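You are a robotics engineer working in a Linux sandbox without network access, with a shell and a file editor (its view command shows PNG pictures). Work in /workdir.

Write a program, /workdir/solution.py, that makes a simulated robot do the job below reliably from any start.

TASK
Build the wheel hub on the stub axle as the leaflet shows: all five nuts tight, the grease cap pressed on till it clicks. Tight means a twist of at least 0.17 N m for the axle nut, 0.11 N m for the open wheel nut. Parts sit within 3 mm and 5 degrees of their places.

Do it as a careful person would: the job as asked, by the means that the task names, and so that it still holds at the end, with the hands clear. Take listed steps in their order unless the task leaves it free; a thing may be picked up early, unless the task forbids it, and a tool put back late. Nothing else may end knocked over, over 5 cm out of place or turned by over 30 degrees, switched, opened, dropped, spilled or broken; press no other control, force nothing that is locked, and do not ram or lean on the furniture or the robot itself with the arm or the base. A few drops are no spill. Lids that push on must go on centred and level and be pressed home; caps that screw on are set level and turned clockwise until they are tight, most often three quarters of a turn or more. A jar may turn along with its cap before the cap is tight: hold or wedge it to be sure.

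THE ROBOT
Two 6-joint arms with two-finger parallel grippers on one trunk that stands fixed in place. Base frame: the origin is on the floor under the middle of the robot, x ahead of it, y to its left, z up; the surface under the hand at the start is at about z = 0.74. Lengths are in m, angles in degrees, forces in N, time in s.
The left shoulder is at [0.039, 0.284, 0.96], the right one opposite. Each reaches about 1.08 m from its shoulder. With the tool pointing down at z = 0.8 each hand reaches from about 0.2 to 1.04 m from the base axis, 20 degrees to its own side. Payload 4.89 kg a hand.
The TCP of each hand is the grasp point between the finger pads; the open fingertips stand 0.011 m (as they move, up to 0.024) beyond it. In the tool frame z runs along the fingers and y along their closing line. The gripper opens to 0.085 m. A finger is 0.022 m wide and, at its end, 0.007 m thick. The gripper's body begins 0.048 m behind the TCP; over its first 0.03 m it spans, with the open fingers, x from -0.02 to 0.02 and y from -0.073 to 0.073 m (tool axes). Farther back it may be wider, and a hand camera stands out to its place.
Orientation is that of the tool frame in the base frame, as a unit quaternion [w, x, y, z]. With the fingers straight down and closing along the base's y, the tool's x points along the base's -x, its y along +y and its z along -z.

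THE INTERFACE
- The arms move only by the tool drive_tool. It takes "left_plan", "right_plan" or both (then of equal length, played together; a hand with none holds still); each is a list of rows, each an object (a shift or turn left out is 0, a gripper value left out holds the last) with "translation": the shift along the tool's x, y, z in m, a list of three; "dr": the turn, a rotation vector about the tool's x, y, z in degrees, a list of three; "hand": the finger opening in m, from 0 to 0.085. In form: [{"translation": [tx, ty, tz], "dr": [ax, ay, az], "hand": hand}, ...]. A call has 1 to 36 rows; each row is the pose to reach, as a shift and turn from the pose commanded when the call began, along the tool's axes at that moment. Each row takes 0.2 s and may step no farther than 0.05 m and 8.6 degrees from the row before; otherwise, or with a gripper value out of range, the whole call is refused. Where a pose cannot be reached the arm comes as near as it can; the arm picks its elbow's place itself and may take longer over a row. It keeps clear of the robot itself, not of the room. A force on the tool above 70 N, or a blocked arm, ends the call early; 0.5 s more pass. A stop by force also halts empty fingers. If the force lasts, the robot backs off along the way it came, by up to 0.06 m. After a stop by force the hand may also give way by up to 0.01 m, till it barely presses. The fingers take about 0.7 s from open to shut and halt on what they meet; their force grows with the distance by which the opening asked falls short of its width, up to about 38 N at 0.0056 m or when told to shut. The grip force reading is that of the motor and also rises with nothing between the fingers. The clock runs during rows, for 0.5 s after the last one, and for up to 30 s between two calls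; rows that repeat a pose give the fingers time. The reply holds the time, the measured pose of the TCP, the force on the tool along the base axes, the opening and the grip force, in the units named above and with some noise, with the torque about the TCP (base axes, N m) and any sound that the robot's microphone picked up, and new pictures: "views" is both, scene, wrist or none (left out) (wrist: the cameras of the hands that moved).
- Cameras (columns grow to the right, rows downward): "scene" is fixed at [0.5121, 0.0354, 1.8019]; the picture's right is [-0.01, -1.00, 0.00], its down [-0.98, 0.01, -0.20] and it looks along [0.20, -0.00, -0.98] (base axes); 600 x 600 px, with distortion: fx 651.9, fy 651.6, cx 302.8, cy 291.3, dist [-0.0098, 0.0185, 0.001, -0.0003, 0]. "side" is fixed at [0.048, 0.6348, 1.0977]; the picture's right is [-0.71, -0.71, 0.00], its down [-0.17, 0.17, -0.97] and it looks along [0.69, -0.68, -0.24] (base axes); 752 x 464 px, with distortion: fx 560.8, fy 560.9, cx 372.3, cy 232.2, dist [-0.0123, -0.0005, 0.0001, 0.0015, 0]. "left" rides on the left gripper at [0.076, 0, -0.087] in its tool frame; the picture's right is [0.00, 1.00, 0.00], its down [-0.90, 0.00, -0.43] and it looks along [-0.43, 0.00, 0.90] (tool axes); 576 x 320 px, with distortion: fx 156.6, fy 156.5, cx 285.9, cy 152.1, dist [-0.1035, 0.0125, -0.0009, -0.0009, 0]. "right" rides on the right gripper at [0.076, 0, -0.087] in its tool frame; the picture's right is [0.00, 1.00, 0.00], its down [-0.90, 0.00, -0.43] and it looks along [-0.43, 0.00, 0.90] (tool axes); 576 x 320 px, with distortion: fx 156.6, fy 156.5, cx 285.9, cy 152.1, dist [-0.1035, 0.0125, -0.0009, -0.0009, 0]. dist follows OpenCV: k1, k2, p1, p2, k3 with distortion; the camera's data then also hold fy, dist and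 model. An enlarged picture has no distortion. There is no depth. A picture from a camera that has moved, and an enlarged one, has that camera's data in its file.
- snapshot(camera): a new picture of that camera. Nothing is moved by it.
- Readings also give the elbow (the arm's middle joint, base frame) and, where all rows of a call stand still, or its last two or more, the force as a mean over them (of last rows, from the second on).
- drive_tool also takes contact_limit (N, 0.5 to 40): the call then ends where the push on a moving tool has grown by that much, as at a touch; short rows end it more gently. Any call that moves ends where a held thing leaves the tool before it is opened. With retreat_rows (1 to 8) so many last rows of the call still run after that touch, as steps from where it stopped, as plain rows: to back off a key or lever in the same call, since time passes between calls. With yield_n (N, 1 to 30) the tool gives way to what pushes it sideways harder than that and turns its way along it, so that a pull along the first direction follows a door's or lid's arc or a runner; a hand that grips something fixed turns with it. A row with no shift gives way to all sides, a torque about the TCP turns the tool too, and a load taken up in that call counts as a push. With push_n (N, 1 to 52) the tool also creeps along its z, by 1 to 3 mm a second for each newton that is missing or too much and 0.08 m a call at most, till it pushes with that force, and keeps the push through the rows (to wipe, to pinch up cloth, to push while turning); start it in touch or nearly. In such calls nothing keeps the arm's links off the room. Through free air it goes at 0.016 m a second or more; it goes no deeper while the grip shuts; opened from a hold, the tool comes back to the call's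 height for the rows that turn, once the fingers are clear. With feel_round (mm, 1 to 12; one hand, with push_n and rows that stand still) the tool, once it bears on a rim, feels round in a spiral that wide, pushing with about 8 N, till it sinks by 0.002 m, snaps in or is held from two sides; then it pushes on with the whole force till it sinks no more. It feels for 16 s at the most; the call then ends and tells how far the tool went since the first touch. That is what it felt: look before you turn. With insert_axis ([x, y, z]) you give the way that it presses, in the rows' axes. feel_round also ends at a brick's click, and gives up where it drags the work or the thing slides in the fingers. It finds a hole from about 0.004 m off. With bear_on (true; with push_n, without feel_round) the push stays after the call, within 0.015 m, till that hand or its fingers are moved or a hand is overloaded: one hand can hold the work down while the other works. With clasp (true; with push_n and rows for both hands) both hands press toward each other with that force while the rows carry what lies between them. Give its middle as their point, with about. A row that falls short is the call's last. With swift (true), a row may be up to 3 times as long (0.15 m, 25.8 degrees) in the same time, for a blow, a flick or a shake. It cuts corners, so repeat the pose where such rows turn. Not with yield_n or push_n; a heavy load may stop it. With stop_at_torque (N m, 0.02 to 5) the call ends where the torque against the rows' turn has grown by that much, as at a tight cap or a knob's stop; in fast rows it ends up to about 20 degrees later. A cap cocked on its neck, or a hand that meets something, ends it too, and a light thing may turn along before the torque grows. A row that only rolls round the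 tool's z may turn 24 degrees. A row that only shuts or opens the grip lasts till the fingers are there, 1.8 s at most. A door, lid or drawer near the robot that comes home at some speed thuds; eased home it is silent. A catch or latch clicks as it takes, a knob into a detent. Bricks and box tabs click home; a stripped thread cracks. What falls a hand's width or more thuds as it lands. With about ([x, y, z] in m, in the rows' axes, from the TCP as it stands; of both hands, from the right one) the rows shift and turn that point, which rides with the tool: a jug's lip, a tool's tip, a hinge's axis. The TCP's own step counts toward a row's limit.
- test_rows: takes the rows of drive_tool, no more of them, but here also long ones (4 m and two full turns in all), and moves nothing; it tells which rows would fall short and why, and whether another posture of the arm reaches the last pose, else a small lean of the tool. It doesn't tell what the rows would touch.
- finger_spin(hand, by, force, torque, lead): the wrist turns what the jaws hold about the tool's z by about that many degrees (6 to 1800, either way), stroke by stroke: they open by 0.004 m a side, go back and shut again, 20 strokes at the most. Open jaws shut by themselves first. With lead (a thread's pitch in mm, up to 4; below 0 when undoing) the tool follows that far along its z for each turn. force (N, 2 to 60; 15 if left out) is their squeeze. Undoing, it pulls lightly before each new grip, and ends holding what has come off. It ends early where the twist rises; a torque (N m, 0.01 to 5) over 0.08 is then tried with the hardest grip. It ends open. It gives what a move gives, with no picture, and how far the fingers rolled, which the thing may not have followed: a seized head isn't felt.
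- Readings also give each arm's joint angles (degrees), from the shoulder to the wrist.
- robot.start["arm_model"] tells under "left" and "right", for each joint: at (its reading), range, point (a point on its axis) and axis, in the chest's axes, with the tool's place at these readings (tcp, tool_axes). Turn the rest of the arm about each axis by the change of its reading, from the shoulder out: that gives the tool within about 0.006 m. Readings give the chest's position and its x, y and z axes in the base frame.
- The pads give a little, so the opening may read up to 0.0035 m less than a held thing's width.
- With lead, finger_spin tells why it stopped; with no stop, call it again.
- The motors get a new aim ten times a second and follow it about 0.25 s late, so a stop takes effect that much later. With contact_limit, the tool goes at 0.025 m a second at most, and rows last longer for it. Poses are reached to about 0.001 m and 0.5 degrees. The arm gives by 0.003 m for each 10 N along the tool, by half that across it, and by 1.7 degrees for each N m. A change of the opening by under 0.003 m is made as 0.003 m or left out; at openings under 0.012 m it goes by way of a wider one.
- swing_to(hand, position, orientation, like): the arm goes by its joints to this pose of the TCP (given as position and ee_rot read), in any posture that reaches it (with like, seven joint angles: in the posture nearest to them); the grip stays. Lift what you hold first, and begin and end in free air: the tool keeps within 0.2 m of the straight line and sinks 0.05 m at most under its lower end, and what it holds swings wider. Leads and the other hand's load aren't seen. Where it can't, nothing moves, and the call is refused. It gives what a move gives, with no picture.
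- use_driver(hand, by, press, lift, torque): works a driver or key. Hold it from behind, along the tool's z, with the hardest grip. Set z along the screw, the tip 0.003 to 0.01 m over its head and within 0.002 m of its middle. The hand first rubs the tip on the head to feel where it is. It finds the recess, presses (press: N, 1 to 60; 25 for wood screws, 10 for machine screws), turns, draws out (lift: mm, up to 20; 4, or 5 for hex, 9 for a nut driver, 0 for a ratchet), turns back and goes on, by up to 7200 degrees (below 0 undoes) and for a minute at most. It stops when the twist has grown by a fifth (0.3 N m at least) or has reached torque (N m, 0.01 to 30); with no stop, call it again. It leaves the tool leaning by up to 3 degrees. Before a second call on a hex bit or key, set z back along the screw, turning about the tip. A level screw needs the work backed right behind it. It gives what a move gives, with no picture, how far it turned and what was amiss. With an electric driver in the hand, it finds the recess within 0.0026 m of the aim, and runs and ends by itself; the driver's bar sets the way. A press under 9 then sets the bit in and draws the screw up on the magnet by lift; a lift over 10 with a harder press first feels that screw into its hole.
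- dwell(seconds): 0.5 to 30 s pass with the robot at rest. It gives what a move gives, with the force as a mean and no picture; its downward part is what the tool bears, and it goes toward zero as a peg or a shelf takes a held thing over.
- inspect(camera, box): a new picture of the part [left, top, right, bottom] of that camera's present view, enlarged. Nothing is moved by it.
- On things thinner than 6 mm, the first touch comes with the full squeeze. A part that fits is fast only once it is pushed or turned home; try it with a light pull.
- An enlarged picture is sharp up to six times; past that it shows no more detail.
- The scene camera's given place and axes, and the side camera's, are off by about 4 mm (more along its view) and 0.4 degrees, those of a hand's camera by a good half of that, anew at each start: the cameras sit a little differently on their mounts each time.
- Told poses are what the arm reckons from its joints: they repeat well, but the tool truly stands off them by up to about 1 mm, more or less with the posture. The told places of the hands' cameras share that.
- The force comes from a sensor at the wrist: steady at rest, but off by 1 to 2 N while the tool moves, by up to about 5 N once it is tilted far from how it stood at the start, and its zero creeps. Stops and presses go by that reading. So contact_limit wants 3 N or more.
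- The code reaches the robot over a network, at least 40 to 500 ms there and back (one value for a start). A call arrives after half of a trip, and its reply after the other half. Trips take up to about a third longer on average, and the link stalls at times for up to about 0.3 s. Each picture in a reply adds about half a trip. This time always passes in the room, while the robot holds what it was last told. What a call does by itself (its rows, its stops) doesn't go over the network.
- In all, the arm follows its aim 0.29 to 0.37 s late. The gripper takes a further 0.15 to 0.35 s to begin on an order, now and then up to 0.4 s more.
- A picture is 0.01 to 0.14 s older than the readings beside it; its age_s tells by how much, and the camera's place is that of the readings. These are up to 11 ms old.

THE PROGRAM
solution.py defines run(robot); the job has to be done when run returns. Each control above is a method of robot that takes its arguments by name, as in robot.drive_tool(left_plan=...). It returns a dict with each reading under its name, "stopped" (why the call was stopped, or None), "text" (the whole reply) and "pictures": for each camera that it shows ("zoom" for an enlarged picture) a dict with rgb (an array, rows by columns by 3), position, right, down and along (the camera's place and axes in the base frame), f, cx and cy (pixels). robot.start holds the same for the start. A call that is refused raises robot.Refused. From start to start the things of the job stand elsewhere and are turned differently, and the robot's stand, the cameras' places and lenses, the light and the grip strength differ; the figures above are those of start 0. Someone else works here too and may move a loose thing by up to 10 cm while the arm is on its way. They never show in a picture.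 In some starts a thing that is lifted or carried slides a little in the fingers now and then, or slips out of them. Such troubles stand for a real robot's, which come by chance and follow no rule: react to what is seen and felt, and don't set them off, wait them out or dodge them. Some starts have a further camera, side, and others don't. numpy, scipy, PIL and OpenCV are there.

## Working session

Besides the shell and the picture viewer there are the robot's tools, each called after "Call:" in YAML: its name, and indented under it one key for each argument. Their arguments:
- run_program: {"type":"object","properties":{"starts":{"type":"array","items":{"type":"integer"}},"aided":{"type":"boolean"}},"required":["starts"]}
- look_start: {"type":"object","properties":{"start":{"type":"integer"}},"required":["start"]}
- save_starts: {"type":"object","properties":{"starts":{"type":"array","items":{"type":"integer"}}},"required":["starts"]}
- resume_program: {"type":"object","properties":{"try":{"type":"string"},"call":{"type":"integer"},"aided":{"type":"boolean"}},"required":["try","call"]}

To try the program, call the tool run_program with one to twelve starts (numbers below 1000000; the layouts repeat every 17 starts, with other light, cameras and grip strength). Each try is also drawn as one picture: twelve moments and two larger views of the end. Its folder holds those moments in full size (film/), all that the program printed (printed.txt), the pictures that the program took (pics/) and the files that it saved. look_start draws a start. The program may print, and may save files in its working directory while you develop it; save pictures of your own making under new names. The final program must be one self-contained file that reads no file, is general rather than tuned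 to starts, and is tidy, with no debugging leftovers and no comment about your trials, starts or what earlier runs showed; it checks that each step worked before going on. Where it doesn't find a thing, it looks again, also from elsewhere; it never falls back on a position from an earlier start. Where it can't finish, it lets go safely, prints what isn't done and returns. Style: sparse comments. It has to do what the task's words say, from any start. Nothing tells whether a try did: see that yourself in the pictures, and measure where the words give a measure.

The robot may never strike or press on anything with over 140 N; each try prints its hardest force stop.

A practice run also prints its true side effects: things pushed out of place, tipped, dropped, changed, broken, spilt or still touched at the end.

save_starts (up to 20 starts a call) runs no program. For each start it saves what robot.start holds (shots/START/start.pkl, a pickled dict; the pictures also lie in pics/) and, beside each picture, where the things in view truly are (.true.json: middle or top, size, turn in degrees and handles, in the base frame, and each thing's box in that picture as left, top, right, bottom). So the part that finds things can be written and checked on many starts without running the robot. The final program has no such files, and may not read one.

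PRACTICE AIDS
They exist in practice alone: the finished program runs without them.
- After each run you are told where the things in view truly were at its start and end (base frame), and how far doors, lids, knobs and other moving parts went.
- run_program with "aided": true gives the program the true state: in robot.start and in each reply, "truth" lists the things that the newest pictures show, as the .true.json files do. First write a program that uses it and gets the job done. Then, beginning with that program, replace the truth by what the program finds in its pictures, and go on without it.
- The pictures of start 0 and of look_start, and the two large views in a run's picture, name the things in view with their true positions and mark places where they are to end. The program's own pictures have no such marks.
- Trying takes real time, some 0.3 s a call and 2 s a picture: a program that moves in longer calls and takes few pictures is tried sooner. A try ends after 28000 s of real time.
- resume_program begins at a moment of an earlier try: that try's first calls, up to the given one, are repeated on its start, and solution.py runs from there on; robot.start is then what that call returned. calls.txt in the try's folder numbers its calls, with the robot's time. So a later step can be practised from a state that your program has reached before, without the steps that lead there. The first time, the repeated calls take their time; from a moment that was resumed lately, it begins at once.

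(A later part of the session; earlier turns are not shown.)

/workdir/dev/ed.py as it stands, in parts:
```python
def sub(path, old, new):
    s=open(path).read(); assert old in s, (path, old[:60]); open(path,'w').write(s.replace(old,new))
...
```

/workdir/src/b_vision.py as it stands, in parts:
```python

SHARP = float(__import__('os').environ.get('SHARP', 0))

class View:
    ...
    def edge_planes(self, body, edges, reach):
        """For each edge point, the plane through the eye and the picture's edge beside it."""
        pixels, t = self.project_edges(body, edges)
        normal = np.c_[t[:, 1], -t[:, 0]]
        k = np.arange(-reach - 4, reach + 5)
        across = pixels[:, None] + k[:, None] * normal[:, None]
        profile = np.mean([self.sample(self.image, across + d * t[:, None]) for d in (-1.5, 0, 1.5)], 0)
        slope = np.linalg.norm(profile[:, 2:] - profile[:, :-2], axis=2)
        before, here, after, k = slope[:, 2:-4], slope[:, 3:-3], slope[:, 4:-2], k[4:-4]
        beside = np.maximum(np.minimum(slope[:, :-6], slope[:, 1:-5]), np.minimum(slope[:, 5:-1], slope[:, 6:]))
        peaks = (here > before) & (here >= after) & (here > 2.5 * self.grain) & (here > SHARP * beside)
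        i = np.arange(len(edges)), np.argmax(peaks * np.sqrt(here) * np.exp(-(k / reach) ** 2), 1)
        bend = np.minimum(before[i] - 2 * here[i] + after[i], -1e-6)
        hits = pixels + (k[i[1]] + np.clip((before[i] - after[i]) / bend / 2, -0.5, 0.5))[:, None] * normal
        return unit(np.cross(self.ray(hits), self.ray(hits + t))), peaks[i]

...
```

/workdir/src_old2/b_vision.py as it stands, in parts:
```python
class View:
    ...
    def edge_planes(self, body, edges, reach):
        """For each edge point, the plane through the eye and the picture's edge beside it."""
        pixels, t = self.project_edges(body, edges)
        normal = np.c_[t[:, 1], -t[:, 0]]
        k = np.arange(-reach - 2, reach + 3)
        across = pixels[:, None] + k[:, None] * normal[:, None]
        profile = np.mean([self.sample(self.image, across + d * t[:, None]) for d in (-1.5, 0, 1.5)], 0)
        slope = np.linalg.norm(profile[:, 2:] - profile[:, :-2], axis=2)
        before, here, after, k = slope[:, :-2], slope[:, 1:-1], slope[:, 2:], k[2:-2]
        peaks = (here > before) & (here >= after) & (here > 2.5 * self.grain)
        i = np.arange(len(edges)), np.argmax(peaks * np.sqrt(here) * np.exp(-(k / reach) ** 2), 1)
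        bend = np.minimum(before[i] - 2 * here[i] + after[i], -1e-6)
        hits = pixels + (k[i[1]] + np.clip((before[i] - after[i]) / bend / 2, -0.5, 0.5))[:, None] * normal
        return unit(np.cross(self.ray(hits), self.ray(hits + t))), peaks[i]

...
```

```bash
cd /workdir && cat src/f_build.py src/dbg.py dev/build.py dev/ed.py dev/lg.sh
```

```text
AXLE_TOP = 108.6 * MM


class Builder(Handler):
    """Puts the parts on in the leaflet's order; heights are those of undersides, over the table."""

    def attempt(self, step, *arguments):
        """Runs a step, and after a setback looks the bench over and runs it again."""
        for tries in range(ATTEMPTS):
            try:
                if tries:
                    self.let_go()
                    if self.bench.extent:
                        self.survey()
                return step(*arguments, again=tries > 0)
            except Setback as setback:
                log('SETBACK', setback); print('setback:', setback); dump_state(self, 'setback')  #D
                if tries == ATTEMPTS - 1:
                    raise

    def start(self, again):
        self.prepare()

    def seat(self, shape, height):
        return Body(shape, self.bench.axle.p + UP * height)

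    def on_spindle(self, seat, rise, margin=0.002):
        """The part as the left camera shows it at its seat or up to rise above; None if it isn't there."""
        view, others = self.left.view_of(seat, margin + 0.004, rise), self.bench.fixtures
        step = max(0.8 * MM, view.metres_per_pixel(seat.p))
        shifts = lattice(step, margin, margin, rise / 2 + 0.002) + UP * rise / 2
        poses = yaws(seat, seat.shape.period, np.degrees(1.5 * step / seat.shape.radius))
        seen = view.fit(view.search(poses, shifts, step, others)[0], (0.001, 0.001, 0.003), (2, 2, 8), others)
        log('spindle', seen, f'off {(seen.p - seat.p) * 1000}'); view.draw([seen], f'{count()}_on', others)  #D
        return seen if seen.match > 0.65 and gap(seen.p, seat.p) < margin + 0.002 else None

    def look_at_axle(self, seat):
        axle = self.bench.axle.p
        self.travel(self.left, axle + UP * 0.165, attitude(self.left.heading(axle)), OPEN)
        return self.on_spindle(seat, axle[2] + AXLE_TOP - seat.p[2])

    def bring_over(self, p, yaw):
        """Carries the load to the spindle at p and measures it there."""
        hand = self.left
        pose = hand.holding(np.r_[p[:2], self.bench.level + TRAVEL_HEIGHT], yaw)
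        self.travel(hand, pose.p, pose.R)
        hand.look_at_load()

    def lower(self, tip, yaw, bottom, home):
        """Slides the load over the spindle's tip until it bears, which has to be below home."""
        hand = self.left
        pose = hand.holding(tip + UP * 0.004, yaw)
        hand.move(pose.p + UP * 0.004, pose.R, 0.005, contact_limit=8)
        hand.move(pose.p, pose.R, 0.002, contact_limit=8)
        for _ in range(4):
            hand.move(np.r_[pose.p[:2], hand.tool.p[2] - hand.held.lowest + bottom - 0.004], pose.R, 0.002,
                      contact_limit=6)
            log('lowered', hand.held, 'off', (hand.held.middle - tip)[:2] * 1000, f'lowest {(hand.held.lowest - self.bench.level) * 1000:.1f}')  #D
            if hand.held.lowest < home:
                return
            hand.stay(3, push_n=10, feel_round=3)
            pose.p = hand.tool.p
        raise Setback(f'the {hand.load.shape.name} jams on its way down')

    def put_on_axle(self, seat, home):
        axle = self.bench.axle.p
        yaw = self.left.heading(axle)
        self.fetch(seat.shape)
        self.bring_over(axle, yaw)
        self.lower(axle + UP * AXLE_TOP, yaw, seat.p[2], axle[2] + home)

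    def tamp(self, part, seat, force):
        """Presses down a ring that hangs on the axle, with one fingertip on its high side."""
        hand, opening = self.left, 0.046 if part.shape is HUB else 0.024
        heading = hand.heading(seat.p)
        R = attitude(heading + wrapped(bearing_of(part.axis) + 90 - heading, 180))
        top = seat.p + UP * (part.shape.height + fingertip(opening))
        self.travel(hand, top + UP * (part.p[2] - seat.p[2] + 0.01), R, opening)
        hand.move(top - UP * 0.006, R, 0.002, contact_limit=force)

    def mount(self, shape, height, home, again):
        seat = self.seat(shape, height)
        if not (again and self.look_at_axle(seat)):
            self.put_on_axle(seat, home)
            self.left.release()
        for force in (12, 20, 30, None):
            seen = self.look_at_axle(seat)
            if seen and seen.p[2] < seat.p[2] + 0.0018 and seen.tilt < 2:
                self.bench.fitted.append(Body(shape, seat.p, about_z(seen.yaw)))
                return
            if not (seen and force):
                raise Setback(f'the {shape.name} is not in its seat')
            self.tamp(seen, seat, force)

    def clear_round_axle(self, again):
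        """Moves away what the hub's flange would cover."""
        bench = self.bench
        for part in list(bench.loose):
            if part.shape not in (HUB, PEG, WASHER) and gap(part.p, bench.axle.p) < 0.122 + part.shape.radius:
                self.shift(part)

    def take_flats(self, nut):
        """Sets the open fingers squarely round a nut on its thread."""
        hand, shape = self.left, nut.shape
        p = nut.middle + UP * (shape.grip_height - shape.height / 2 + fingertip(shape.width))
        now = hand.angles(hand.aim.p, hand.aim.R)[0]
        yaw = now + wrapped(nut.yaw + 30 - now, 60)
        yaw -= 60 * np.sign(yaw - hand.heading(p)) * (abs(yaw - hand.heading(p)) > 150)
        if hand.width < shape.width + PLAY - 0.003:
            hand.stay(1, shape.width + PLAY)
        if not hand.move(p, attitude(yaw), 0.004, contact_limit=8):
            raise Setback(f'the fingers met something round the {shape.name}')

    def twist(self, torque):
        """Turns the gripped nut on by degrees; tells whether it stood that twist."""
        hand = self.left
        rest = np.mean([hand.stay(1)['left_wrist_torque'][2] for _ in range(3)])
        hand.shut()
        p, (yaw, lean), twists = hand.aim.p, hand.angles(hand.aim.p, hand.aim.R), [0]
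        for k in range(1, 20):
            hand.drive([(p, attitude(yaw - k, lean))] * 2)
            twists.append(hand.reading('wrist_torque')[2] - rest)
            if min(twists[-2:]) > torque or twists[-1] > 1.4 * torque:
                break
        else:
            k = None
        log('twists', np.array(twists), 'rest', rest)  #D
        hand.release()
        return k is not None

    def tighten(self, seat, torque, moved=lambda p: None):
        """Runs down the nut between the fingers, and returns it once it is seated and tight."""
        hand, shape = self.left, seat.shape
        for _ in range(8):
            hand.load = None
            reply = hand.call('finger_spin', hand='left', by=1800, lead=1.5, torque=0.8 * torque)
            hand.aim = hand.tool
            nut = self.on_spindle(seat, 0.022, 0.004)
            if not nut:
                raise Setback(f'the {shape.name} is no longer on its thread')
            seat.p[:2] = nut.p[:2]
            moved(nut.p)
            self.take_flats(nut)
            if 'twist' in str(reply['stopped']):
                if nut.p[2] > seat.p[2] + 0.0025:
                    raise Setback(f'the {shape.name} binds before its seat')
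                if self.twist(torque):
                    return nut
        raise Setback(f'the {shape.name} does not come tight')

    def fasten_axle_nut(self, again):
        seat = self.seat(AXLE_NUT, 93.5 * MM)
        seen = self.look_at_axle(seat) if again else None
        if seen:
            self.take_flats(seen)
        else:
            self.put_on_axle(seat.shifted(UP * 9 * MM), 105 * MM)
        self.bench.fitted.append(self.tighten(seat, 0.3))

    def press_cap(self, again):
        hand, seat = self.left, self.seat(CAP, 84 * MM)
        if not (again and self.look_at_axle(seat)):
            hand.sounds.clear()
            self.put_on_axle(seat, 87.5 * MM)
            hand.release()
        top = seat.p + UP * (CAP.height + fingertip(0))
        self.travel(hand, top + UP * 0.012, attitude(hand.heading(top)))
        hand.shut()
        hand.move(top - UP * 0.003, step=0.002, contact_limit=5)
        for force in (15, 25, 35, 45, 52):
            if any('snap' in sound or 'click' in sound for sound in hand.sounds):
                break
            hand.stay(8, push_n=force)
        clicked = any('snap' in sound or 'click' in sound for sound in hand.sounds)
        seen = self.look_at_axle(seat)
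        if not (clicked and seen and seen.p[2] < seat.p[2] + 0.0025):
            raise Setback('the grease cap has not clicked home')
        self.bench.fitted.append(seat)

    def fasten_wheel_nut(self, number, again):
        hand, bench = self.left, self.bench
        stud = studs_of(bench.hub)[number]
        yaw = hand.heading(stud.p) + wrapped(stud.yaw - hand.heading(stud.p), 180)
        seen = None
        if again:
            self.travel(hand, stud.p + UP * 0.085, attitude(yaw), WHEEL_NUT.width + PLAY)
            seen = self.on_spindle(Body(WHEEL_NUT, stud.p), 0.022, 0.012)
        if seen:
            self.travel(hand, np.r_[seen.p[:2], hand.aim.p[2]], attitude(yaw))
            self.take_flats(seen)
        else:
            self.fetch(WHEEL_NUT)
            self.bring_over(stud.p, yaw)
            view, others = hand.view_of(stud, 0.014), [hand.held] + [b for b in bench.fitted if b.shape is CAP]
            seen = view.refine(stud, 0.012, 0, others, 0.0005, 0.1)
            log('stud', stud, '->', seen); view.draw([seen], f'{count()}_stud', others)  #D
            if seen.match < 0.55:
                raise Setback('the stud is not where it was')
            bench.turn_hub(number, seen.p)
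            self.lower(seen.p + UP * STUD.height, yaw, stud.p[2] + 0.01, stud.p[2] + 0.015)
        seat = Body(WHEEL_NUT, np.r_[seen.p[:2], stud.p[2] + 0.0017])
        bench.fitted.append(self.tighten(seat, 0.22, lambda p: bench.turn_hub(number, p)))


def run(robot):
    builder = Builder(robot)
    steps = [('finding the parts', builder.start),
             ('inner bearing', builder.mount, BEARING, 40 * MM, 70 * MM),
             ('spacer', builder.mount, SPACER, 54 * MM, 70 * MM),
             ('making room for the hub', builder.clear_round_axle),
             ('hub', builder.mount, HUB, 40 * MM, 43 * MM),
             ('outer bearing', builder.mount, BEARING, 76 * MM, 87 * MM),
             ('washer', builder.mount, WASHER, 90 * MM, 100 * MM),
             ('axle nut', builder.fasten_axle_nut),
             ('grease cap', builder.press_cap)]
    steps += [(f'wheel nut {k + 1}', builder.fasten_wheel_nut, number) for k, number in enumerate((0, 2, 1, 3))]
    steps = hook(builder, steps)  #D
    try:
        while steps:
            log('=====', steps[0][0]); dump_state(builder, steps[0][0])  #D
            builder.attempt(*steps[0][1:])
            steps.pop(0)
    except Setback as setback:
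        print(f'Not done: {", ".join(step[0] for step in steps)} ({setback}).')
    try:
        builder.let_go()
        builder.park(builder.left)
        builder.park(builder.right)
    except Setback as setback:
        print(f'The hands are not clear: {setback}.')


import pickle
np.set_printoptions(suppress=True, precision=2, linewidth=200)
_N = [0]
def count(): return f'{_N[0]:04d}'
_LOG = []
def out(*a):
    if not _LOG: _LOG.append(open('log.txt', 'w'))
    print(*a, file=_LOG[0], flush=True)
def log(*a): out('   ', *a)
def keep(view, tag=''):
    s = dict(rgb=cv2.imencode('.png', view.rgb)[1], f=view.f, cx=view.centre[0], cy=view.centre[1], eye=view.eye, axes=view.axes)
    if hasattr(view, 'tool'): s.update(p=view.tool.p, R=view.tool.R, w=view.tool.shape.half * 2e-3)
    pickle.dump(s, open(f'view_{count()}{tag}.pkl', 'wb'))
def trace(h, name, a, r):
    _N[0] += 1
    if name == 'inspect': return
    opts = {k: v for k, v in a.items() if 'plan' not in k}
    plan = a.get(h.side + '_plan')
    extra = [l for l in r['text'].split('\n') if not l.startswith(('time', 'left_', 'right_', 'chest', 'left joints allow', 'right joints allow'))]
    if name == 'test_rows':
        out(f'[{_N[0]}] test_rows', r['text'][:200]); return
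    t = h.tool; yaw, lean = h.angles(t.p, t.R)
    out(f'[{_N[0]}] {r.get("time")} {h.side[0].upper()} {name[:6]}', f'n{len(plan)}' if plan else '', f'h{plan[-1]["hand"]*1000:.0f}' if plan and 'hand' in plan[-1] else '', opts or '', (t.p * 1000).round(1), f'yaw {yaw:.1f}', np.degrees(lean[:2]).round(1),
          'F', np.array(r.get(h.side + '_mean force', h.reading('force'))).round(1), 'T', h.reading('wrist_torque'), f'w {h.width*1000:.1f} g {h.reading("gripper_force")}', ' | '.join(extra).replace('the force on the tool changed by as much as was asked', 'CONTACT').split('; the commanded')[0])

def hook(builder, steps): return steps
def _pack(b): return b and (b.shape.name if b.shape else None, b.p, b.R, b.match)
def _unpack(t): return t and Body(next((v for v in globals().values() if isinstance(v, Shape) and v.name == t[0]), None), *t[1:])
def dump_state(B, tag):
    b = B.bench
    pickle.dump(dict(tag=tag, level=b.level, extent=b.extent, axle=_pack(b.axle), leaflet=_pack(b.leaflet), loose=[_pack(x) for x in b.loose], fitted=[_pack(x) for x in b.fitted],
        err=B.scene_error, dropped=[s.name for s in B.dropped], hands=[(_pack(h.mount), _pack(h.load)) for h in (B.left, B.right)]), open(f'state_{count()}.pkl', 'wb'))
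def load_state(B, path):
    s = pickle.load(open(path, 'rb')); b = B.bench
    b.level, b.extent, b.axle, b.leaflet = s['level'], s['extent'], _unpack(s['axle']), _unpack(s['leaflet'])
    b.loose, b.fitted, B.scene_error = [_unpack(x) for x in s['loose']], [_unpack(x) for x in s['fitted']], s['err']
    B.dropped = [_unpack((n, (0, 0, 0))).shape for n in s['dropped']]
    if hasattr(B, 'left'):
        for h, (m, l) in zip((B.left, B.right), s['hands']): h.mount, h.load = _unpack(m), _unpack(l)
import sys,glob,re
final='final' in sys.argv[1:]
extra=[a for a in sys.argv[1:] if a.endswith('.py')]
out=''
for f in sorted(glob.glob('/workdir/src/[a-z]_*.py')):
    out+=open(f).read()
if final:
    out='\n'.join(l for l in out.split('\n') if not l.rstrip().endswith('#D'))
    out=re.sub(r'\n{4,}','\n\n\n',out); out=re.sub(r'\n\n\n(?= )','\n\n',out).rstrip()+'\n'
else:
    out+=open('/workdir/src/dbg.py').read()
    open('/workdir/dev/lib.py','w').write(out)
    for e in extra: out+='\n\n'+open(e).read()
if 'lib' not in sys.argv[1:]: open('/workdir/solution.py','w').write(out)
compile(out,'solution.py','exec')
def sub(path, old, new):
    s=open(path).read(); assert old in s, (path, old[:60]); open(path,'w').write(s.replace(old,new))
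def between(path, a, b, new):
    s=open(path).read(); i=s.index(a); j=s.index(b,i) if b else len(s); open(path,'w').write(s[:i]+new+s[j:])
A,B,C,D,E_,F=['/workdir/src/'+n for n in ('a_shapes.py','b_vision.py','c_hand.py','d_bench.py','e_job.py','f_build.py')]
#!/bin/bash
# lg.sh RUN START 'section' [after] [cols]
f=/workdir/runs/$(printf %03d $1)_start$2/log.txt
grep -m1 -A${4:-40} -- "$3" $f | cut -c1-${5:-210}
```

```bash
cd /workdir && python3 - <<'E'
import sys; sys.path.insert(0,'dev')
from ed import *
sub(B,"SHARP = float(__import__('os').environ.get('SHARP', 0))\n","")
sub(B,"k = np.arange(-reach - 4, reach + 5)","k = np.arange(-reach - 2, reach + 3)")
sub(B,"before, here, after, k = slope[:, 2:-4], slope[:, 3:-3], slope[:, 4:-2], k[4:-4]","before, here, after, k = slope[:, :-2], slope[:, 1:-1], slope[:, 2:], k[2:-2]")
sub(B,"        beside = np.maximum(np.minimum(slope[:, :-6], slope[:, 1:-5]), np.minimum(slope[:, 5:-1], slope[:, 6:]))\n","")
sub(B," & (here > SHARP * beside)","")
E
head -5 src/b_vision.py; python3 dev/build.py; cat dev/topp.py; cat dev/scan3.py; ls runs
```

```text
class View:
    """An undistorted picture with its camera's pose, and the matching of shapes to its edges."""

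import sys,time,os; sys.path.insert(0,'/workdir/dev')
from util import *
import lib
from lib import *
os.chdir('/tmp')
lib.log=print
fs=sorted(glob.glob('/workdir/runs/014_start0/view_*s0.pkl'))
n=[f for f in fs if int(f.split('view_')[1][:4])>545][0][:-5]
vs=[load_view(f,lib) for f in sorted(glob.glob(n+'*.pkl'))]
old=[load_view(f,lib) for f in sorted(glob.glob(fs[0][:-5]+'*.pkl'))]
B=Bench(); B.level=.7395; B.axle=Body(AXLE,[.7209,.099,.7395]); B.leaflet=Body(LEAFLET,[1.07,.021,.7397],about_z(17.1))
B.fitted=[Body(HUB,B.axle.p+UP*.04,about_z(-3)),Body(CAP,B.axle.p+UP*.084)]
B.loose=[Body(PEG,[.674,-.215,.7395],about_z(-24),1.0)]
for sh in (WHEEL_NUT,AXLE_NUT):
    t=time.time()
    c=[b for v,o in zip(vs[1:],old[1:]) for b in B.spot(v,[toppled(sh)],o if 'o' in sys.argv else None)]
    print(sh.name, f'{time.time()-t:.0f}s', [(np.round(b.middle[:2]*1000).tolist(), round(b.match,2)) for b in sorted(c,key=lambda b:-b.match)[:8]])
import sys,time,os; sys.path.insert(0,'/workdir/dev')
from util import *
import lib
from lib import *
os.chdir('/tmp')
NAMES = {'bearing':'sealed bearing','spacer':'spacer tube','hub':'wheel hub','washer':'thrust washer','axle nut':'axle nut','grease cap':'grease cap','wheel nut':'open wheel nut','peg':'washer peg','leaflet':'leaflet'}
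mode=sys.argv[1]
for s in map(int,sys.argv[2:]):
    T=pickle.load(open(f'/workdir/runs/012_start{s}/truth.pkl','rb'))
    vs=[load_view(f,lib) for f in sorted(glob.glob(f'/workdir/runs/012_start{s}/view_*.pkl'))[2:]]
    w=vs[0]; t0=time.time(); B=Bench()
    def err(b):
        c=[gap(t['centre'],b.middle) for t in T if t['name']==NAMES.get(b.shape.name)]
        return round(min(c)*1000) if c else None
    B.axle=B.find_large(w,AXLE,90); B.leaflet=B.find_large(w,LEAFLET,70,(np.array([1.1,0.1,TABLE]),(0.25,0.4))); hub=B.find_large(w,HUB,90)
    t1=time.time()
    c=[]
    for v in vs[1:]:
        if (v.tool is None)!=('s' in mode): continue
        c+=B.spot(v,[standing(sh) for sh in PARTS if sh is not HUB]+([toppled(sh) for sh in PARTS if sh not in (HUB,PEG)] if 't' in mode else []))
    B.take_stock(c+[hub]); k=[b for b in B.loose if b.shape is not HUB]; rest=[b for b in c if all(gap(b.middle,t["centre"])>0.03 for t in T)]
    good=[b for b in k if err(b)<22 and b.tilt<20]; bad=[b for b in k if b not in good]+rest
    print(s,f'{t1-t0:.0f}+{time.time()-t1:.0f}s',[round(b.match,2) for b in (B.axle,B.leaflet,hub)],len(good),' '.join(f'{b.shape.name[:6]}:{b.match:.2f}' for b in good[-4:]),'| FALSE',len(bad),' '.join(f'{b.shape.name[:6]}{"T" if b.tilt>20 else ""}:{b.match:.2f}@{gap(b.p,B.axle.p):.2f}' for b in sorted(bad,key=lambda b:-b.match)[:4]),flush=True)
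002_start4
003_start0
004_start0
005_start0
006_start0
007_start0
008_start0
009_start0
010_start0
011_start0
012_start17
012_start18
012_start19
012_start20
012_start21
012_start22
012_start23
012_start24
012_start25
012_start26
012_start27
012_start28
013_start0
014_start0
014_start1
014_start11
014_start2
014_start6
014_start8
```

Call:
run_program:
  starts: [29,30,31,32,33,34,35,36,37,38,39,40]

```text
start 29: the program ran to its end; ended at 1343 s after 609 calls; force stops 0; side effects: none; picture: runs/015_start29/film.png
truly, at the start (base frame, m): sealed bearing middle [0.914, 0.24, 0.747], turned 113.0 degrees; sealed bearing middle [0.776, 0.006, 0.747], turned -105.0 degrees; spacer tube middle [0.613, 0.292, 0.751], turned 38.0 degrees; wheel hub middle [0.832, 0.393, 0.766], turned -171.0 degrees; thrust washer middle [0.768, -0.079, 0.759], turned -89.0 degrees; axle nut middle [0.686, -0.057, 0.747], turned -97.0 degrees; grease cap middle [0.797, -0.222, 0.756], turned 100.0 degrees; open wheel nut middle [0.846, 0.083, 0.749], turned -134.0 degrees; open wheel nut middle [0.683, 0.038, 0.749], turned -118.0 degrees; open wheel nut middle [0.624, 0.1, 0.749], turned -149.0 degrees; open wheel nut middle [0.903, -0.119, 0.749], turned -113.0 degrees; washer peg middle [0.768, -0.079, 0.751], turned -89.0 degrees
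truly, at the end (base frame, m): sealed bearing middle [0.77, 0.2, 0.787], turned 116.0 degrees; sealed bearing middle [0.776, 0.006, 0.747], turned -105.0 degrees; spacer tube middle [0.77, 0.2, 0.805], turned 32.0 degrees; wheel hub middle [0.832, 0.393, 0.766], turned -171.0 degrees; thrust washer middle [0.768, -0.079, 0.759], turned -89.0 degrees; axle nut middle [0.686, -0.057, 0.747], turned -97.0 degrees; grease cap middle [0.797, -0.222, 0.756], turned 100.0 degrees; open wheel nut middle [0.846, 0.083, 0.749], turned -134.0 degrees; open wheel nut middle [0.683, 0.038, 0.749], turned -118.0 degrees; open wheel nut middle [0.624, 0.1, 0.749], turned -149.0 degrees; open wheel nut middle [0.903, -0.119, 0.749], turned -113.0 degrees
setback: no hub is at hand
setback: no hub is at hand
setback: no hub is at hand
setback: no hub is at hand
setback: no hub is at hand
setback: no hub is at hand
setback: no hub is at hand
Not done: hub, outer bearing, washer, axle nut, grease cap, wheel nut 1, wheel nut 2, wheel nut 3, wheel nut 4 (no hub is at hand).

start 30: the program ran to its end; ended at 1464 s after 392 calls; force stops 0; side effects: none; picture: runs/015_start30/film.png
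truly, at the start (base frame, m): sealed bearing middle [0.567, -0.028, 0.747], turned 81.0 degrees; sealed bearing middle [0.887, -0.04, 0.747], turned 99.0 degrees; spacer tube middle [0.835, 0.132, 0.751], turned -117.0 degrees; wheel hub middle [0.602, 0.153, 0.766], turned 122.0 degrees; thrust washer middle [0.568, -0.15, 0.759], turned -83.0 degrees; axle nut middle [0.76, 0.014, 0.747], turned -14.0 degrees; grease cap middle [0.72, -0.3, 0.756], turned -134.0 degrees; open wheel nut middle [0.685, -0.162, 0.749], turned -122.0 degrees; open wheel nut middle [0.862, 0.056, 0.749], turned -92.0 degrees; open wheel nut middle [0.639, -0.018, 0.749], turned 102.0 degrees; open wheel nut middle [0.851, -0.138, 0.749], turned 19.0 degrees; washer peg middle [0.568, -0.15, 0.751], turned -83.0 degrees
truly, at the end (base frame, m): sealed bearing middle [0.72, 0.15, 0.787], turned 96.0 degrees; sealed bearing middle [0.72, 0.15, 0.823], turned 108.0 degrees; spacer tube middle [0.72, 0.15, 0.805], turned -105.0 degrees; wheel hub middle [0.72, 0.149, 0.806], turned 104.0 degrees; thrust washer middle [0.72, 0.149, 0.831], turned -33.0 degrees; axle nut middle [0.72, 0.15, 0.84], turned -37.0 degrees; grease cap middle [0.72, 0.149, 0.84], turned -120.0 degrees; open wheel nut middle [0.78, 0.114, 0.813], turned -118.0 degrees; open wheel nut middle [0.66, 0.185, 0.813], turned -119.0 degrees; open wheel nut middle [0.756, 0.209, 0.813], turned -149.0 degrees; open wheel nut middle [0.684, 0.089, 0.813], turned 151.0 degrees

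start 31: the program ran to its end; ended at 1970 s after 657 calls; force stops 0; side effects: none; picture: runs/015_start31/film.png
truly, at the start (base frame, m): sealed bearing middle [0.787, -0.142, 0.747], turned -62.0 degrees; sealed bearing middle [0.897, 0.046, 0.747], turned -113.0 degrees; spacer tube middle [0.899, 0.193, 0.751], turned 132.0 degrees; wheel hub middle [0.849, 0.46, 0.766], turned -57.0 degrees; thrust washer middle [0.655, -0.176, 0.759], turned -82.0 degrees; axle nut middle [0.745, -0.244, 0.747], turned 139.0 degrees; grease cap middle [0.717, 0.029, 0.756], turned 5.0 degrees; open wheel nut middle [0.9, -0.25, 0.749], turned -90.0 degrees; open wheel nut middle [0.678, 0.229, 0.749], turned -151.0 degrees; open wheel nut middle [0.703, -0.105, 0.749], turned -28.0 degrees; open wheel nut middle [0.851, -0.063, 0.749], turned 174.0 degrees; washer peg middle [0.655, -0.176, 0.751], turned -82.0 degrees
truly, at the end (base frame, m): sealed bearing middle [0.77, 0.15, 0.823], turned -46.0 degrees; sealed bearing middle [0.77, 0.15, 0.787], turned -117.0 degrees; spacer tube middle [0.77, 0.15, 0.805], turned 125.0 degrees; wheel hub middle [0.77, 0.149, 0.806], turned -94.0 degrees; thrust washer middle [0.771, 0.15, 0.831], turned -118.0 degrees; axle nut middle [0.77, 0.15, 0.84], turned 147.0 degrees; grease cap middle [0.77, 0.149, 0.84], turned -40.0 degrees; open wheel nut middle [0.717, 0.104, 0.813], turned -48.0 degrees; open wheel nut middle [0.816, 0.096, 0.813], turned 163.0 degrees; open wheel nut middle [0.725, 0.202, 0.813], turned -78.0 degrees; open wheel nut middle [0.823, 0.195, 0.813], turned -108.0 degrees
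setback: the fingers did not close squarely on the wheel nut
setback: the bearing slipped out of the fingers
setback: the washer is not in its seat
setback: the washer is not in its seat
setback: the washer is not in its seat
setback: the axle nut slipped out of the fingers

start 32: the program ran to its end; ended at 1623 s after 486 calls; force stops 0; side effects: none; picture: runs/015_start32/film.png
truly, at the start (base frame, m): sealed bearing middle [0.737, -0.095, 0.747], turned -13.0 degrees; sealed bearing middle [0.629, -0.081, 0.747], turned 3.0 degrees; spacer tube middle [0.726, -0.337, 0.751], turned 112.0 degrees; wheel hub middle [0.668, 0.229, 0.766], turned 24.0 degrees; thrust washer middle [0.651, -0.259, 0.759], turned -87.0 degrees; axle nut middle [0.535, -0.116, 0.747], turned -17.0 degrees; grease cap middle [0.886, -0.155, 0.756], turned -102.0 degrees; open wheel nut middle [0.768, -0.16, 0.749], turned 39.0 degrees; open wheel nut middle [0.62, -0.33, 0.749], turned -43.0 degrees; open wheel nut middle [0.552, -0.352, 0.749], turned -134.0 degrees; open wheel nut middle [0.796, -0.269, 0.749], turned -81.0 degrees; washer peg middle [0.651, -0.259, 0.751], turned -87.0 degrees
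truly, at the end (base frame, m): sealed bearing middle [0.72, 0.05, 0.787], turned -7.0 degrees; sealed bearing middle [0.72, 0.05, 0.823], turned -33.0 degrees; spacer tube middle [0.72, 0.05, 0.805], turned -80.0 degrees; wheel hub middle [0.72, 0.049, 0.806], turned 0.0 degrees; thrust washer middle [0.72, 0.05, 0.831], turned -124.0 degrees; axle nut middle [0.72, 0.05, 0.84], turned -46.0 degrees; grease cap middle [0.72, 0.049, 0.84], turned -94.0 degrees; open wheel nut middle [0.671, 0.099, 0.813], turned 46.0 degrees; open wheel nut middle [0.77, 0.099, 0.813], turned -43.0 degrees; open wheel nut middle [0.77, 0.0, 0.813], turned 168.0 degrees; open wheel nut middle [0.671, 0.0, 0.813], turned 16.0 degrees
setback: the spacer slipped out of the fingers
setback: the grease cap is not where it was seen

start 33: the program ran to its end; ended at 894 s after 325 calls; force stops 0; side effects: axle wheel nut0 is still touched; picture: runs/015_start33/film.png
truly, at the start (base frame, m): sealed bearing middle [0.702, 0.138, 0.747], turned 37.0 degrees; sealed bearing middle [1.0, -0.069, 0.747], turned 96.0 degrees; spacer tube middle [0.75, 0.206, 0.751], turned 96.0 degrees; wheel hub middle [0.899, 0.395, 0.766], turned -114.0 degrees; thrust washer middle [0.758, -0.196, 0.759], turned -72.0 degrees; axle nut middle [0.81, -0.038, 0.747], turned 177.0 degrees; grease cap middle [0.866, -0.243, 0.756], turned -42.0 degrees; open wheel nut middle [0.734, -0.281, 0.749], turned 78.0 degrees; open wheel nut middle [0.701, -0.025, 0.749], turned -101.0 degrees; open wheel nut middle [0.988, 0.01, 0.749], turned -12.0 degrees; open wheel nut middle [0.907, -0.088, 0.749], turned -18.0 degrees; washer peg middle [0.758, -0.196, 0.751], turned -72.0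 degrees
truly, at the end (base frame, m): sealed bearing middle [0.82, 0.1, 0.787], turned 35.0 degrees; sealed bearing middle [0.82, 0.1, 0.823], turned 99.0 degrees; spacer tube middle [0.82, 0.1, 0.805], turned 99.0 degrees; wheel hub middle [0.82, 0.1, 0.806], turned -132.0 degrees; thrust washer middle [0.82, 0.1, 0.832], turned -23.0 degrees; axle nut middle [0.82, 0.1, 0.84], turned -144.0 degrees; grease cap middle [0.82, 0.1, 0.84], turned -39.0 degrees; open wheel nut middle [0.719, -0.296, 0.75], turned 178.0 degrees; open wheel nut middle [0.89, 0.104, 0.813], turned -86.0 degrees; open wheel nut middle [0.988, 0.01, 0.749], turned -12.0 degrees; open wheel nut middle [0.907, -0.088, 0.749], turned -18.0 degrees; washer peg middle [0.758, -0.196, 0.751], turned -72.0 degrees
setback: the hand was stopped on its way up
setback: the bearing slipped out of the fingers
setback: the wheel nut slipped out of the fingers
setback: there is no free place for the wheel nut
setback: there is no free place for the wheel nut
setback: there is no free place for the wheel nut
setback: there is no free place for the wheel nut
setback: there is no free place for the wheel nut
setback: there is no free place for the wheel nut
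Not done: wheel nut 2, wheel nut 3, wheel nut 4 (there is no free place for the wheel nut).
The hands are not clear: there is no free place for the wheel nut.

start 34: the program ran to its end; ended at 1604 s after 438 calls; force stops 0; side effects: none; picture: runs/015_start34/film.png
truly, at the start (base frame, m): sealed bearing middle [0.645, -0.131, 0.747], turned -77.0 degrees; sealed bearing middle [0.553, -0.16, 0.747], turned 85.0 degrees; spacer tube middle [0.641, -0.058, 0.751], turned 158.0 degrees; wheel hub middle [0.659, 0.341, 0.766], turned -17.0 degrees; thrust washer middle [0.675, -0.215, 0.759], turned -114.0 degrees; axle nut middle [0.764, -0.02, 0.747], turned -126.0 degrees; grease cap middle [0.857, -0.003, 0.756], turned 91.0 degrees; open wheel nut middle [0.732, -0.076, 0.749], turned 72.0 degrees; open wheel nut middle [0.793, 0.194, 0.749], turned -164.0 degrees; open wheel nut middle [0.651, 0.006, 0.749], turned -173.0 degrees; open wheel nut middle [0.774, -0.18, 0.749], turned 67.0 degrees; washer peg middle [0.675, -0.215, 0.751], turned -114.0 degrees
truly, at the end (base frame, m): sealed bearing middle [0.72, 0.1, 0.787], turned -66.0 degrees; sealed bearing middle [0.72, 0.1, 0.823], turned 96.0 degrees; spacer tube middle [0.72, 0.1, 0.805], turned 164.0 degrees; wheel hub middle [0.721, 0.1, 0.806], turned -57.0 degrees; thrust washer middle [0.721, 0.1, 0.831], turned -128.0 degrees; axle nut middle [0.72, 0.1, 0.84], turned -160.0 degrees; grease cap middle [0.721, 0.1, 0.84], turned 95.0 degrees; open wheel nut middle [0.789, 0.085, 0.813], turned 80.0 degrees; open wheel nut middle [0.735, 0.168, 0.813], turned 109.0 degrees; open wheel nut middle [0.652, 0.114, 0.813], turned -160.0 degrees; open wheel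 nut middle [0.706, 0.031, 0.813], turned -70.0 degrees

start 35: the program ran to its end; ended at 1700 s after 514 calls; force stops 0; side effects: none; picture: runs/015_start35/film.png
truly, at the start (base frame, m): sealed bearing middle [0.912, 0.01, 0.747], turned 24.0 degrees; sealed bearing middle [0.714, -0.118, 0.747], turned -31.0 degrees; spacer tube middle [0.738, 0.166, 0.751], turned -47.0 degrees; wheel hub middle [0.866, 0.425, 0.766], turned 151.0 degrees; thrust washer middle [0.721, -0.26, 0.759], turned -78.0 degrees; axle nut middle [0.78, -0.006, 0.747], turned 125.0 degrees; grease cap middle [0.659, 0.041, 0.756], turned -9.0 degrees; open wheel nut middle [0.826, 0.275, 0.749], turned -155.0 degrees; open wheel nut middle [0.683, 0.196, 0.749], turned -5.0 degrees; open wheel nut middle [0.881, -0.118, 0.749], turned 7.0 degrees; open wheel nut middle [0.806, -0.116, 0.749], turned -9.0 degrees; washer peg middle [0.721, -0.26, 0.751], turned -78.0 degrees
truly, at the end (base frame, m): sealed bearing middle [0.82, 0.1, 0.823], turned 25.0 degrees; sealed bearing middle [0.82, 0.1, 0.787], turned -17.0 degrees; spacer tube middle [0.82, 0.1, 0.805], turned -59.0 degrees; wheel hub middle [0.821, 0.1, 0.806], turned 99.0 degrees; thrust washer middle [0.821, 0.1, 0.831], turned -27.0 degrees; axle nut middle [0.82, 0.1, 0.84], turned 81.0 degrees; grease cap middle [0.821, 0.1, 0.84], turned -20.0 degrees; open wheel nut middle [0.877, 0.058, 0.813], turned 175.0 degrees; open wheel nut middle [0.764, 0.142, 0.813], turned -5.0 degrees; open wheel nut middle [0.779, 0.044, 0.813], turned 85.0 degrees; open wheel nut middle [0.862, 0.156, 0.813], turned 84.0 degrees
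setback: no hub is at hand

start 36: the program ran to its end; ended at 1369 s after 622 calls; force stops 0; side effects: none; picture: runs/015_start36/film.png
truly, at the start (base frame, m): sealed bearing middle [0.928, 0.181, 0.747], turned -179.0 degrees; sealed bearing middle [0.698, 0.003, 0.747], turned -154.0 degrees; spacer tube middle [0.619, 0.144, 0.751], turned 158.0 degrees; wheel hub middle [0.821, 0.406, 0.766], turned -109.0 degrees; thrust washer middle [0.716, -0.088, 0.759], turned -70.0 degrees; axle nut middle [0.921, 0.1, 0.747], turned -87.0 degrees; grease cap middle [0.848, -0.037, 0.756], turned -107.0 degrees; open wheel nut middle [0.694, 0.249, 0.749], turned 129.0 degrees; open wheel nut middle [0.936, -0.184, 0.749], turned -29.0 degrees; open wheel nut middle [0.729, -0.206, 0.749], turned -121.0 degrees; open wheel nut middle [0.838, -0.152, 0.749], turned 177.0 degrees
truly, at the end (base frame, m): sealed bearing middle [0.928, 0.181, 0.747], turned -179.0 degrees; sealed bearing middle [0.77, 0.15, 0.787], turned -141.0 degrees; spacer tube middle [0.77, 0.15, 0.805], turned 157.0 degrees; wheel hub middle [0.821, 0.406, 0.766], turned -109.0 degrees; thrust washer middle [0.716, -0.088, 0.759], turned -70.0 degrees; axle nut middle [0.921, 0.1, 0.747], turned -87.0 degrees; grease cap middle [0.848, -0.037, 0.756], turned -107.0 degrees; open wheel nut middle [0.673, 0.277, 0.749], turned 150.0 degrees; open wheel nut middle [0.936, -0.184, 0.749], turned -29.0 degrees; open wheel nut middle [0.729, -0.206, 0.749], turned -121.0 degrees; open wheel nut middle [0.838, -0.152, 0.749], turned 177.0 degrees
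setback: no hub is at hand
setback: no hub is at hand
setback: no hub is at hand
setback: no hub is at hand
setback: no hub is at hand
setback: no hub is at hand
setback: no hub is at hand
Not done: hub, outer bearing, washer, axle nut, grease cap, wheel nut 1, wheel nut 2, wheel nut 3, wheel nut 4 (no hub is at hand).

start 37: the program ran to its end; ended at 1366 s after 634 calls; force stops 0; side effects: none; picture: runs/015_start37/film.png
truly, at the start (base frame, m): sealed bearing middle [0.843, 0.19, 0.747], turned -146.0 degrees; sealed bearing middle [0.601, 0.021, 0.747], turned -19.0 degrees; spacer tube middle [0.695, 0.095, 0.751], turned -20.0 degrees; wheel hub middle [0.724, 0.459, 0.766], turned 153.0 degrees; thrust washer middle [0.716, -0.181, 0.759], turned -109.0 degrees; axle nut middle [0.585, -0.08, 0.747], turned -141.0 degrees; grease cap middle [0.781, 0.054, 0.756], turned -54.0 degrees; open wheel nut middle [0.554, -0.162, 0.749], turned 158.0 degrees; open wheel nut middle [0.584, 0.222, 0.749], turned -111.0 degrees; open wheel nut middle [0.85, -0.049, 0.749], turned -67.0 degrees; open wheel nut middle [0.747, -0.107, 0.749], turned 170.0 degrees; washer peg middle [0.716, -0.181, 0.751], turned -109.0 degrees
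truly, at the end (base frame, m): sealed bearing middle [0.72, 0.2, 0.787], turned -143.0 degrees; sealed bearing middle [0.601, 0.021, 0.747], turned -19.0 degrees; spacer tube middle [0.72, 0.2, 0.805], turned 2.0 degrees; wheel hub middle [0.73, 0.453, 0.766], turned 173.0 degrees; thrust washer middle [0.716, -0.181, 0.759], turned -109.0 degrees; axle nut middle [0.585, -0.08, 0.747], turned -141.0 degrees; grease cap middle [0.781, 0.054, 0.756], turned -54.0 degrees; open wheel nut middle [0.554, -0.162, 0.749], turned 158.0 degrees; open wheel nut middle [0.584, 0.222, 0.749], turned -111.0 degrees; open wheel nut middle [0.85, -0.049, 0.749], turned -67.0 degrees; open wheel nut middle [0.747, -0.107, 0.749], turned 170.0 degrees
setback: no hub is at hand
setback: no hub is at hand
setback: no hub is at hand
setback: no hub is at hand
setback: no hub is at hand
setback: no hub is at hand
setback: no hub is at hand
Not done: hub, outer bearing, washer, axle nut, grease cap, wheel nut 1, wheel nut 2, wheel nut 3, wheel nut 4 (no hub is at hand).

start 38: the program ran to its end; ended at 1714 s after 428 calls; force stops 0; side effects: none; picture: runs/015_start38/film.png
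truly, at the start (base frame, m): sealed bearing middle [0.784, 0.072, 0.747], turned 154.0 degrees; sealed bearing middle [0.782, -0.135, 0.747], turned 26.0 degrees; spacer tube middle [0.696, -0.314, 0.751], turned 90.0 degrees; wheel hub middle [0.641, 0.377, 0.766], turned -52.0 degrees; thrust washer middle [0.565, -0.291, 0.759], turned -68.0 degrees; axle nut middle [0.76, -0.295, 0.747], turned -22.0 degrees; grease cap middle [0.562, -0.035, 0.756], turned 156.0 degrees; open wheel nut middle [0.849, -0.203, 0.749], turned 78.0 degrees; open wheel nut middle [0.694, -0.053, 0.749], turned -48.0 degrees; open wheel nut middle [0.771, -0.008, 0.749], turned -51.0 degrees; open wheel nut middle [0.949, -0.223, 0.749], turned -37.0 degrees; washer peg middle [0.565, -0.291, 0.751], turned -68.0 degrees
truly, at the end (base frame, m): sealed bearing middle [0.67, 0.1, 0.787], turned 174.0 degrees; sealed bearing middle [0.67, 0.1, 0.823], turned 52.0 degrees; spacer tube middle [0.67, 0.1, 0.805], turned 96.0 degrees; wheel hub middle [0.67, 0.1, 0.806], turned -90.0 degrees; thrust washer middle [0.67, 0.1, 0.832], turned -27.0 degrees; axle nut middle [0.67, 0.1, 0.84], turned -88.0 degrees; grease cap middle [0.67, 0.1, 0.84], turned 159.0 degrees; open wheel nut middle [0.72, 0.149, 0.813], turned 136.0 degrees; open wheel nut middle [0.621, 0.15, 0.813], turned -13.0 degrees; open wheel nut middle [0.72, 0.05, 0.813], turned -73.0 degrees; open wheel nut middle [0.621, 0.051, 0.813], turned 77.0 degrees; washer peg middle [0.565, -0.291, 0.751], turned -68.0 degrees
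setback: the spacer slipped out of the fingers

start 39: the program ran to its end; ended at 1575 s after 410 calls; force stops 0; side effects: none; picture: runs/015_start39/film.png
truly, at the start (base frame, m): sealed bearing middle [0.816, 0.014, 0.747], turned 54.0 degrees; sealed bearing middle [0.586, 0.214, 0.747], turned -115.0 degrees; spacer tube middle [0.576, 0.037, 0.751], turned -177.0 degrees; wheel hub middle [0.8, 0.366, 0.766], turned 125.0 degrees; thrust washer middle [0.591, -0.136, 0.759], turned -62.0 degrees; axle nut middle [0.924, 0.01, 0.747], turned -130.0 degrees; grease cap middle [0.894, -0.193, 0.756], turned -36.0 degrees; open wheel nut middle [0.723, -0.001, 0.749], turned 23.0 degrees; open wheel nut middle [0.596, -0.06, 0.749], turned 6.0 degrees; open wheel nut middle [0.928, -0.085, 0.749], turned 162.0 degrees; open wheel nut middle [0.771, -0.299, 0.749], turned -147.0 degrees; washer peg middle [0.591, -0.136, 0.751], turned -62.0 degrees
truly, at the end (base frame, m): sealed bearing middle [0.72, 0.15, 0.823], turned 49.0 degrees; sealed bearing middle [0.72, 0.15, 0.787], turned -121.0 degrees; spacer tube middle [0.72, 0.15, 0.805], turned -179.0 degrees; wheel hub middle [0.72, 0.15, 0.806], turned 97.0 degrees; thrust washer middle [0.72, 0.15, 0.831], turned -39.0 degrees; axle nut middle [0.72, 0.15, 0.84], turned -159.0 degrees; grease cap middle [0.72, 0.15, 0.84], turned -39.0 degrees; open wheel nut middle [0.776, 0.107, 0.813], turned 56.0 degrees; open wheel nut middle [0.665, 0.192, 0.813], turned 54.0 degrees; open wheel nut middle [0.763, 0.205, 0.813], turned -95.0 degrees; open wheel nut middle [0.678, 0.094, 0.813], turned -96.0 degrees

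start 40: the program ran to its end; ended at 1540 s after 582 calls; force stops 0; side effects: none; picture: runs/015_start40/film.png
truly, at the start (base frame, m): sealed bearing middle [0.668, 0.014, 0.747], turned 1.0 degrees; sealed bearing middle [0.785, -0.069, 0.747], turned -174.0 degrees; spacer tube middle [0.935, 0.234, 0.751], turned -112.0 degrees; wheel hub middle [0.728, 0.318, 0.766], turned -158.0 degrees; thrust washer middle [0.676, -0.171, 0.759], turned -70.0 degrees; axle nut middle [0.847, -0.026, 0.747], turned -108.0 degrees; grease cap middle [0.919, -0.1, 0.756], turned 97.0 degrees; open wheel nut middle [0.985, 0.041, 0.749], turned 129.0 degrees; open wheel nut middle [0.88, 0.038, 0.749], turned -22.0 degrees; open wheel nut middle [0.92, 0.011, 0.749], turned 15.0 degrees; open wheel nut middle [0.701, 0.153, 0.749], turned -168.0 degrees; washer peg middle [0.676, -0.171, 0.751], turned -70.0 degrees
truly, at the end (base frame, m): sealed bearing middle [0.82, 0.15, 0.787], turned 9.0 degrees; sealed bearing middle [0.82, 0.15, 0.823], turned -171.0 degrees; spacer tube middle [0.82, 0.149, 0.805], turned -117.0 degrees; wheel hub middle [0.82, 0.15, 0.806], turned -170.0 degrees; thrust washer middle [0.82, 0.149, 0.831], turned -122.0 degrees; axle nut middle [0.82, 0.15, 0.84], turned -89.0 degrees; grease cap middle [0.855, 0.311, 0.756], turned 99.0 degrees; open wheel nut middle [0.985, 0.041, 0.749], turned 129.0 degrees; open wheel nut middle [0.751, -0.003, 0.749], turned -50.0 degrees; open wheel nut middle [0.92, 0.011, 0.749], turned 15.0 degrees; open wheel nut middle [0.662, 0.147, 0.749], turned -170.0 degrees
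setback: no hub is at hand
setback: the hand met something on its way down
setback: the grease cap slipped out of the fingers
setback: the grease cap jams on its way down
setback: the grease cap jams on its way down
setback: the grease cap jams on its way down
setback: the grease cap jams on its way down
setback: the grease cap jams on its way down
Not done: grease cap, wheel nut 1, wheel nut 2, wheel nut 3, wheel nut 4 (the grease cap jams on its way down).
```

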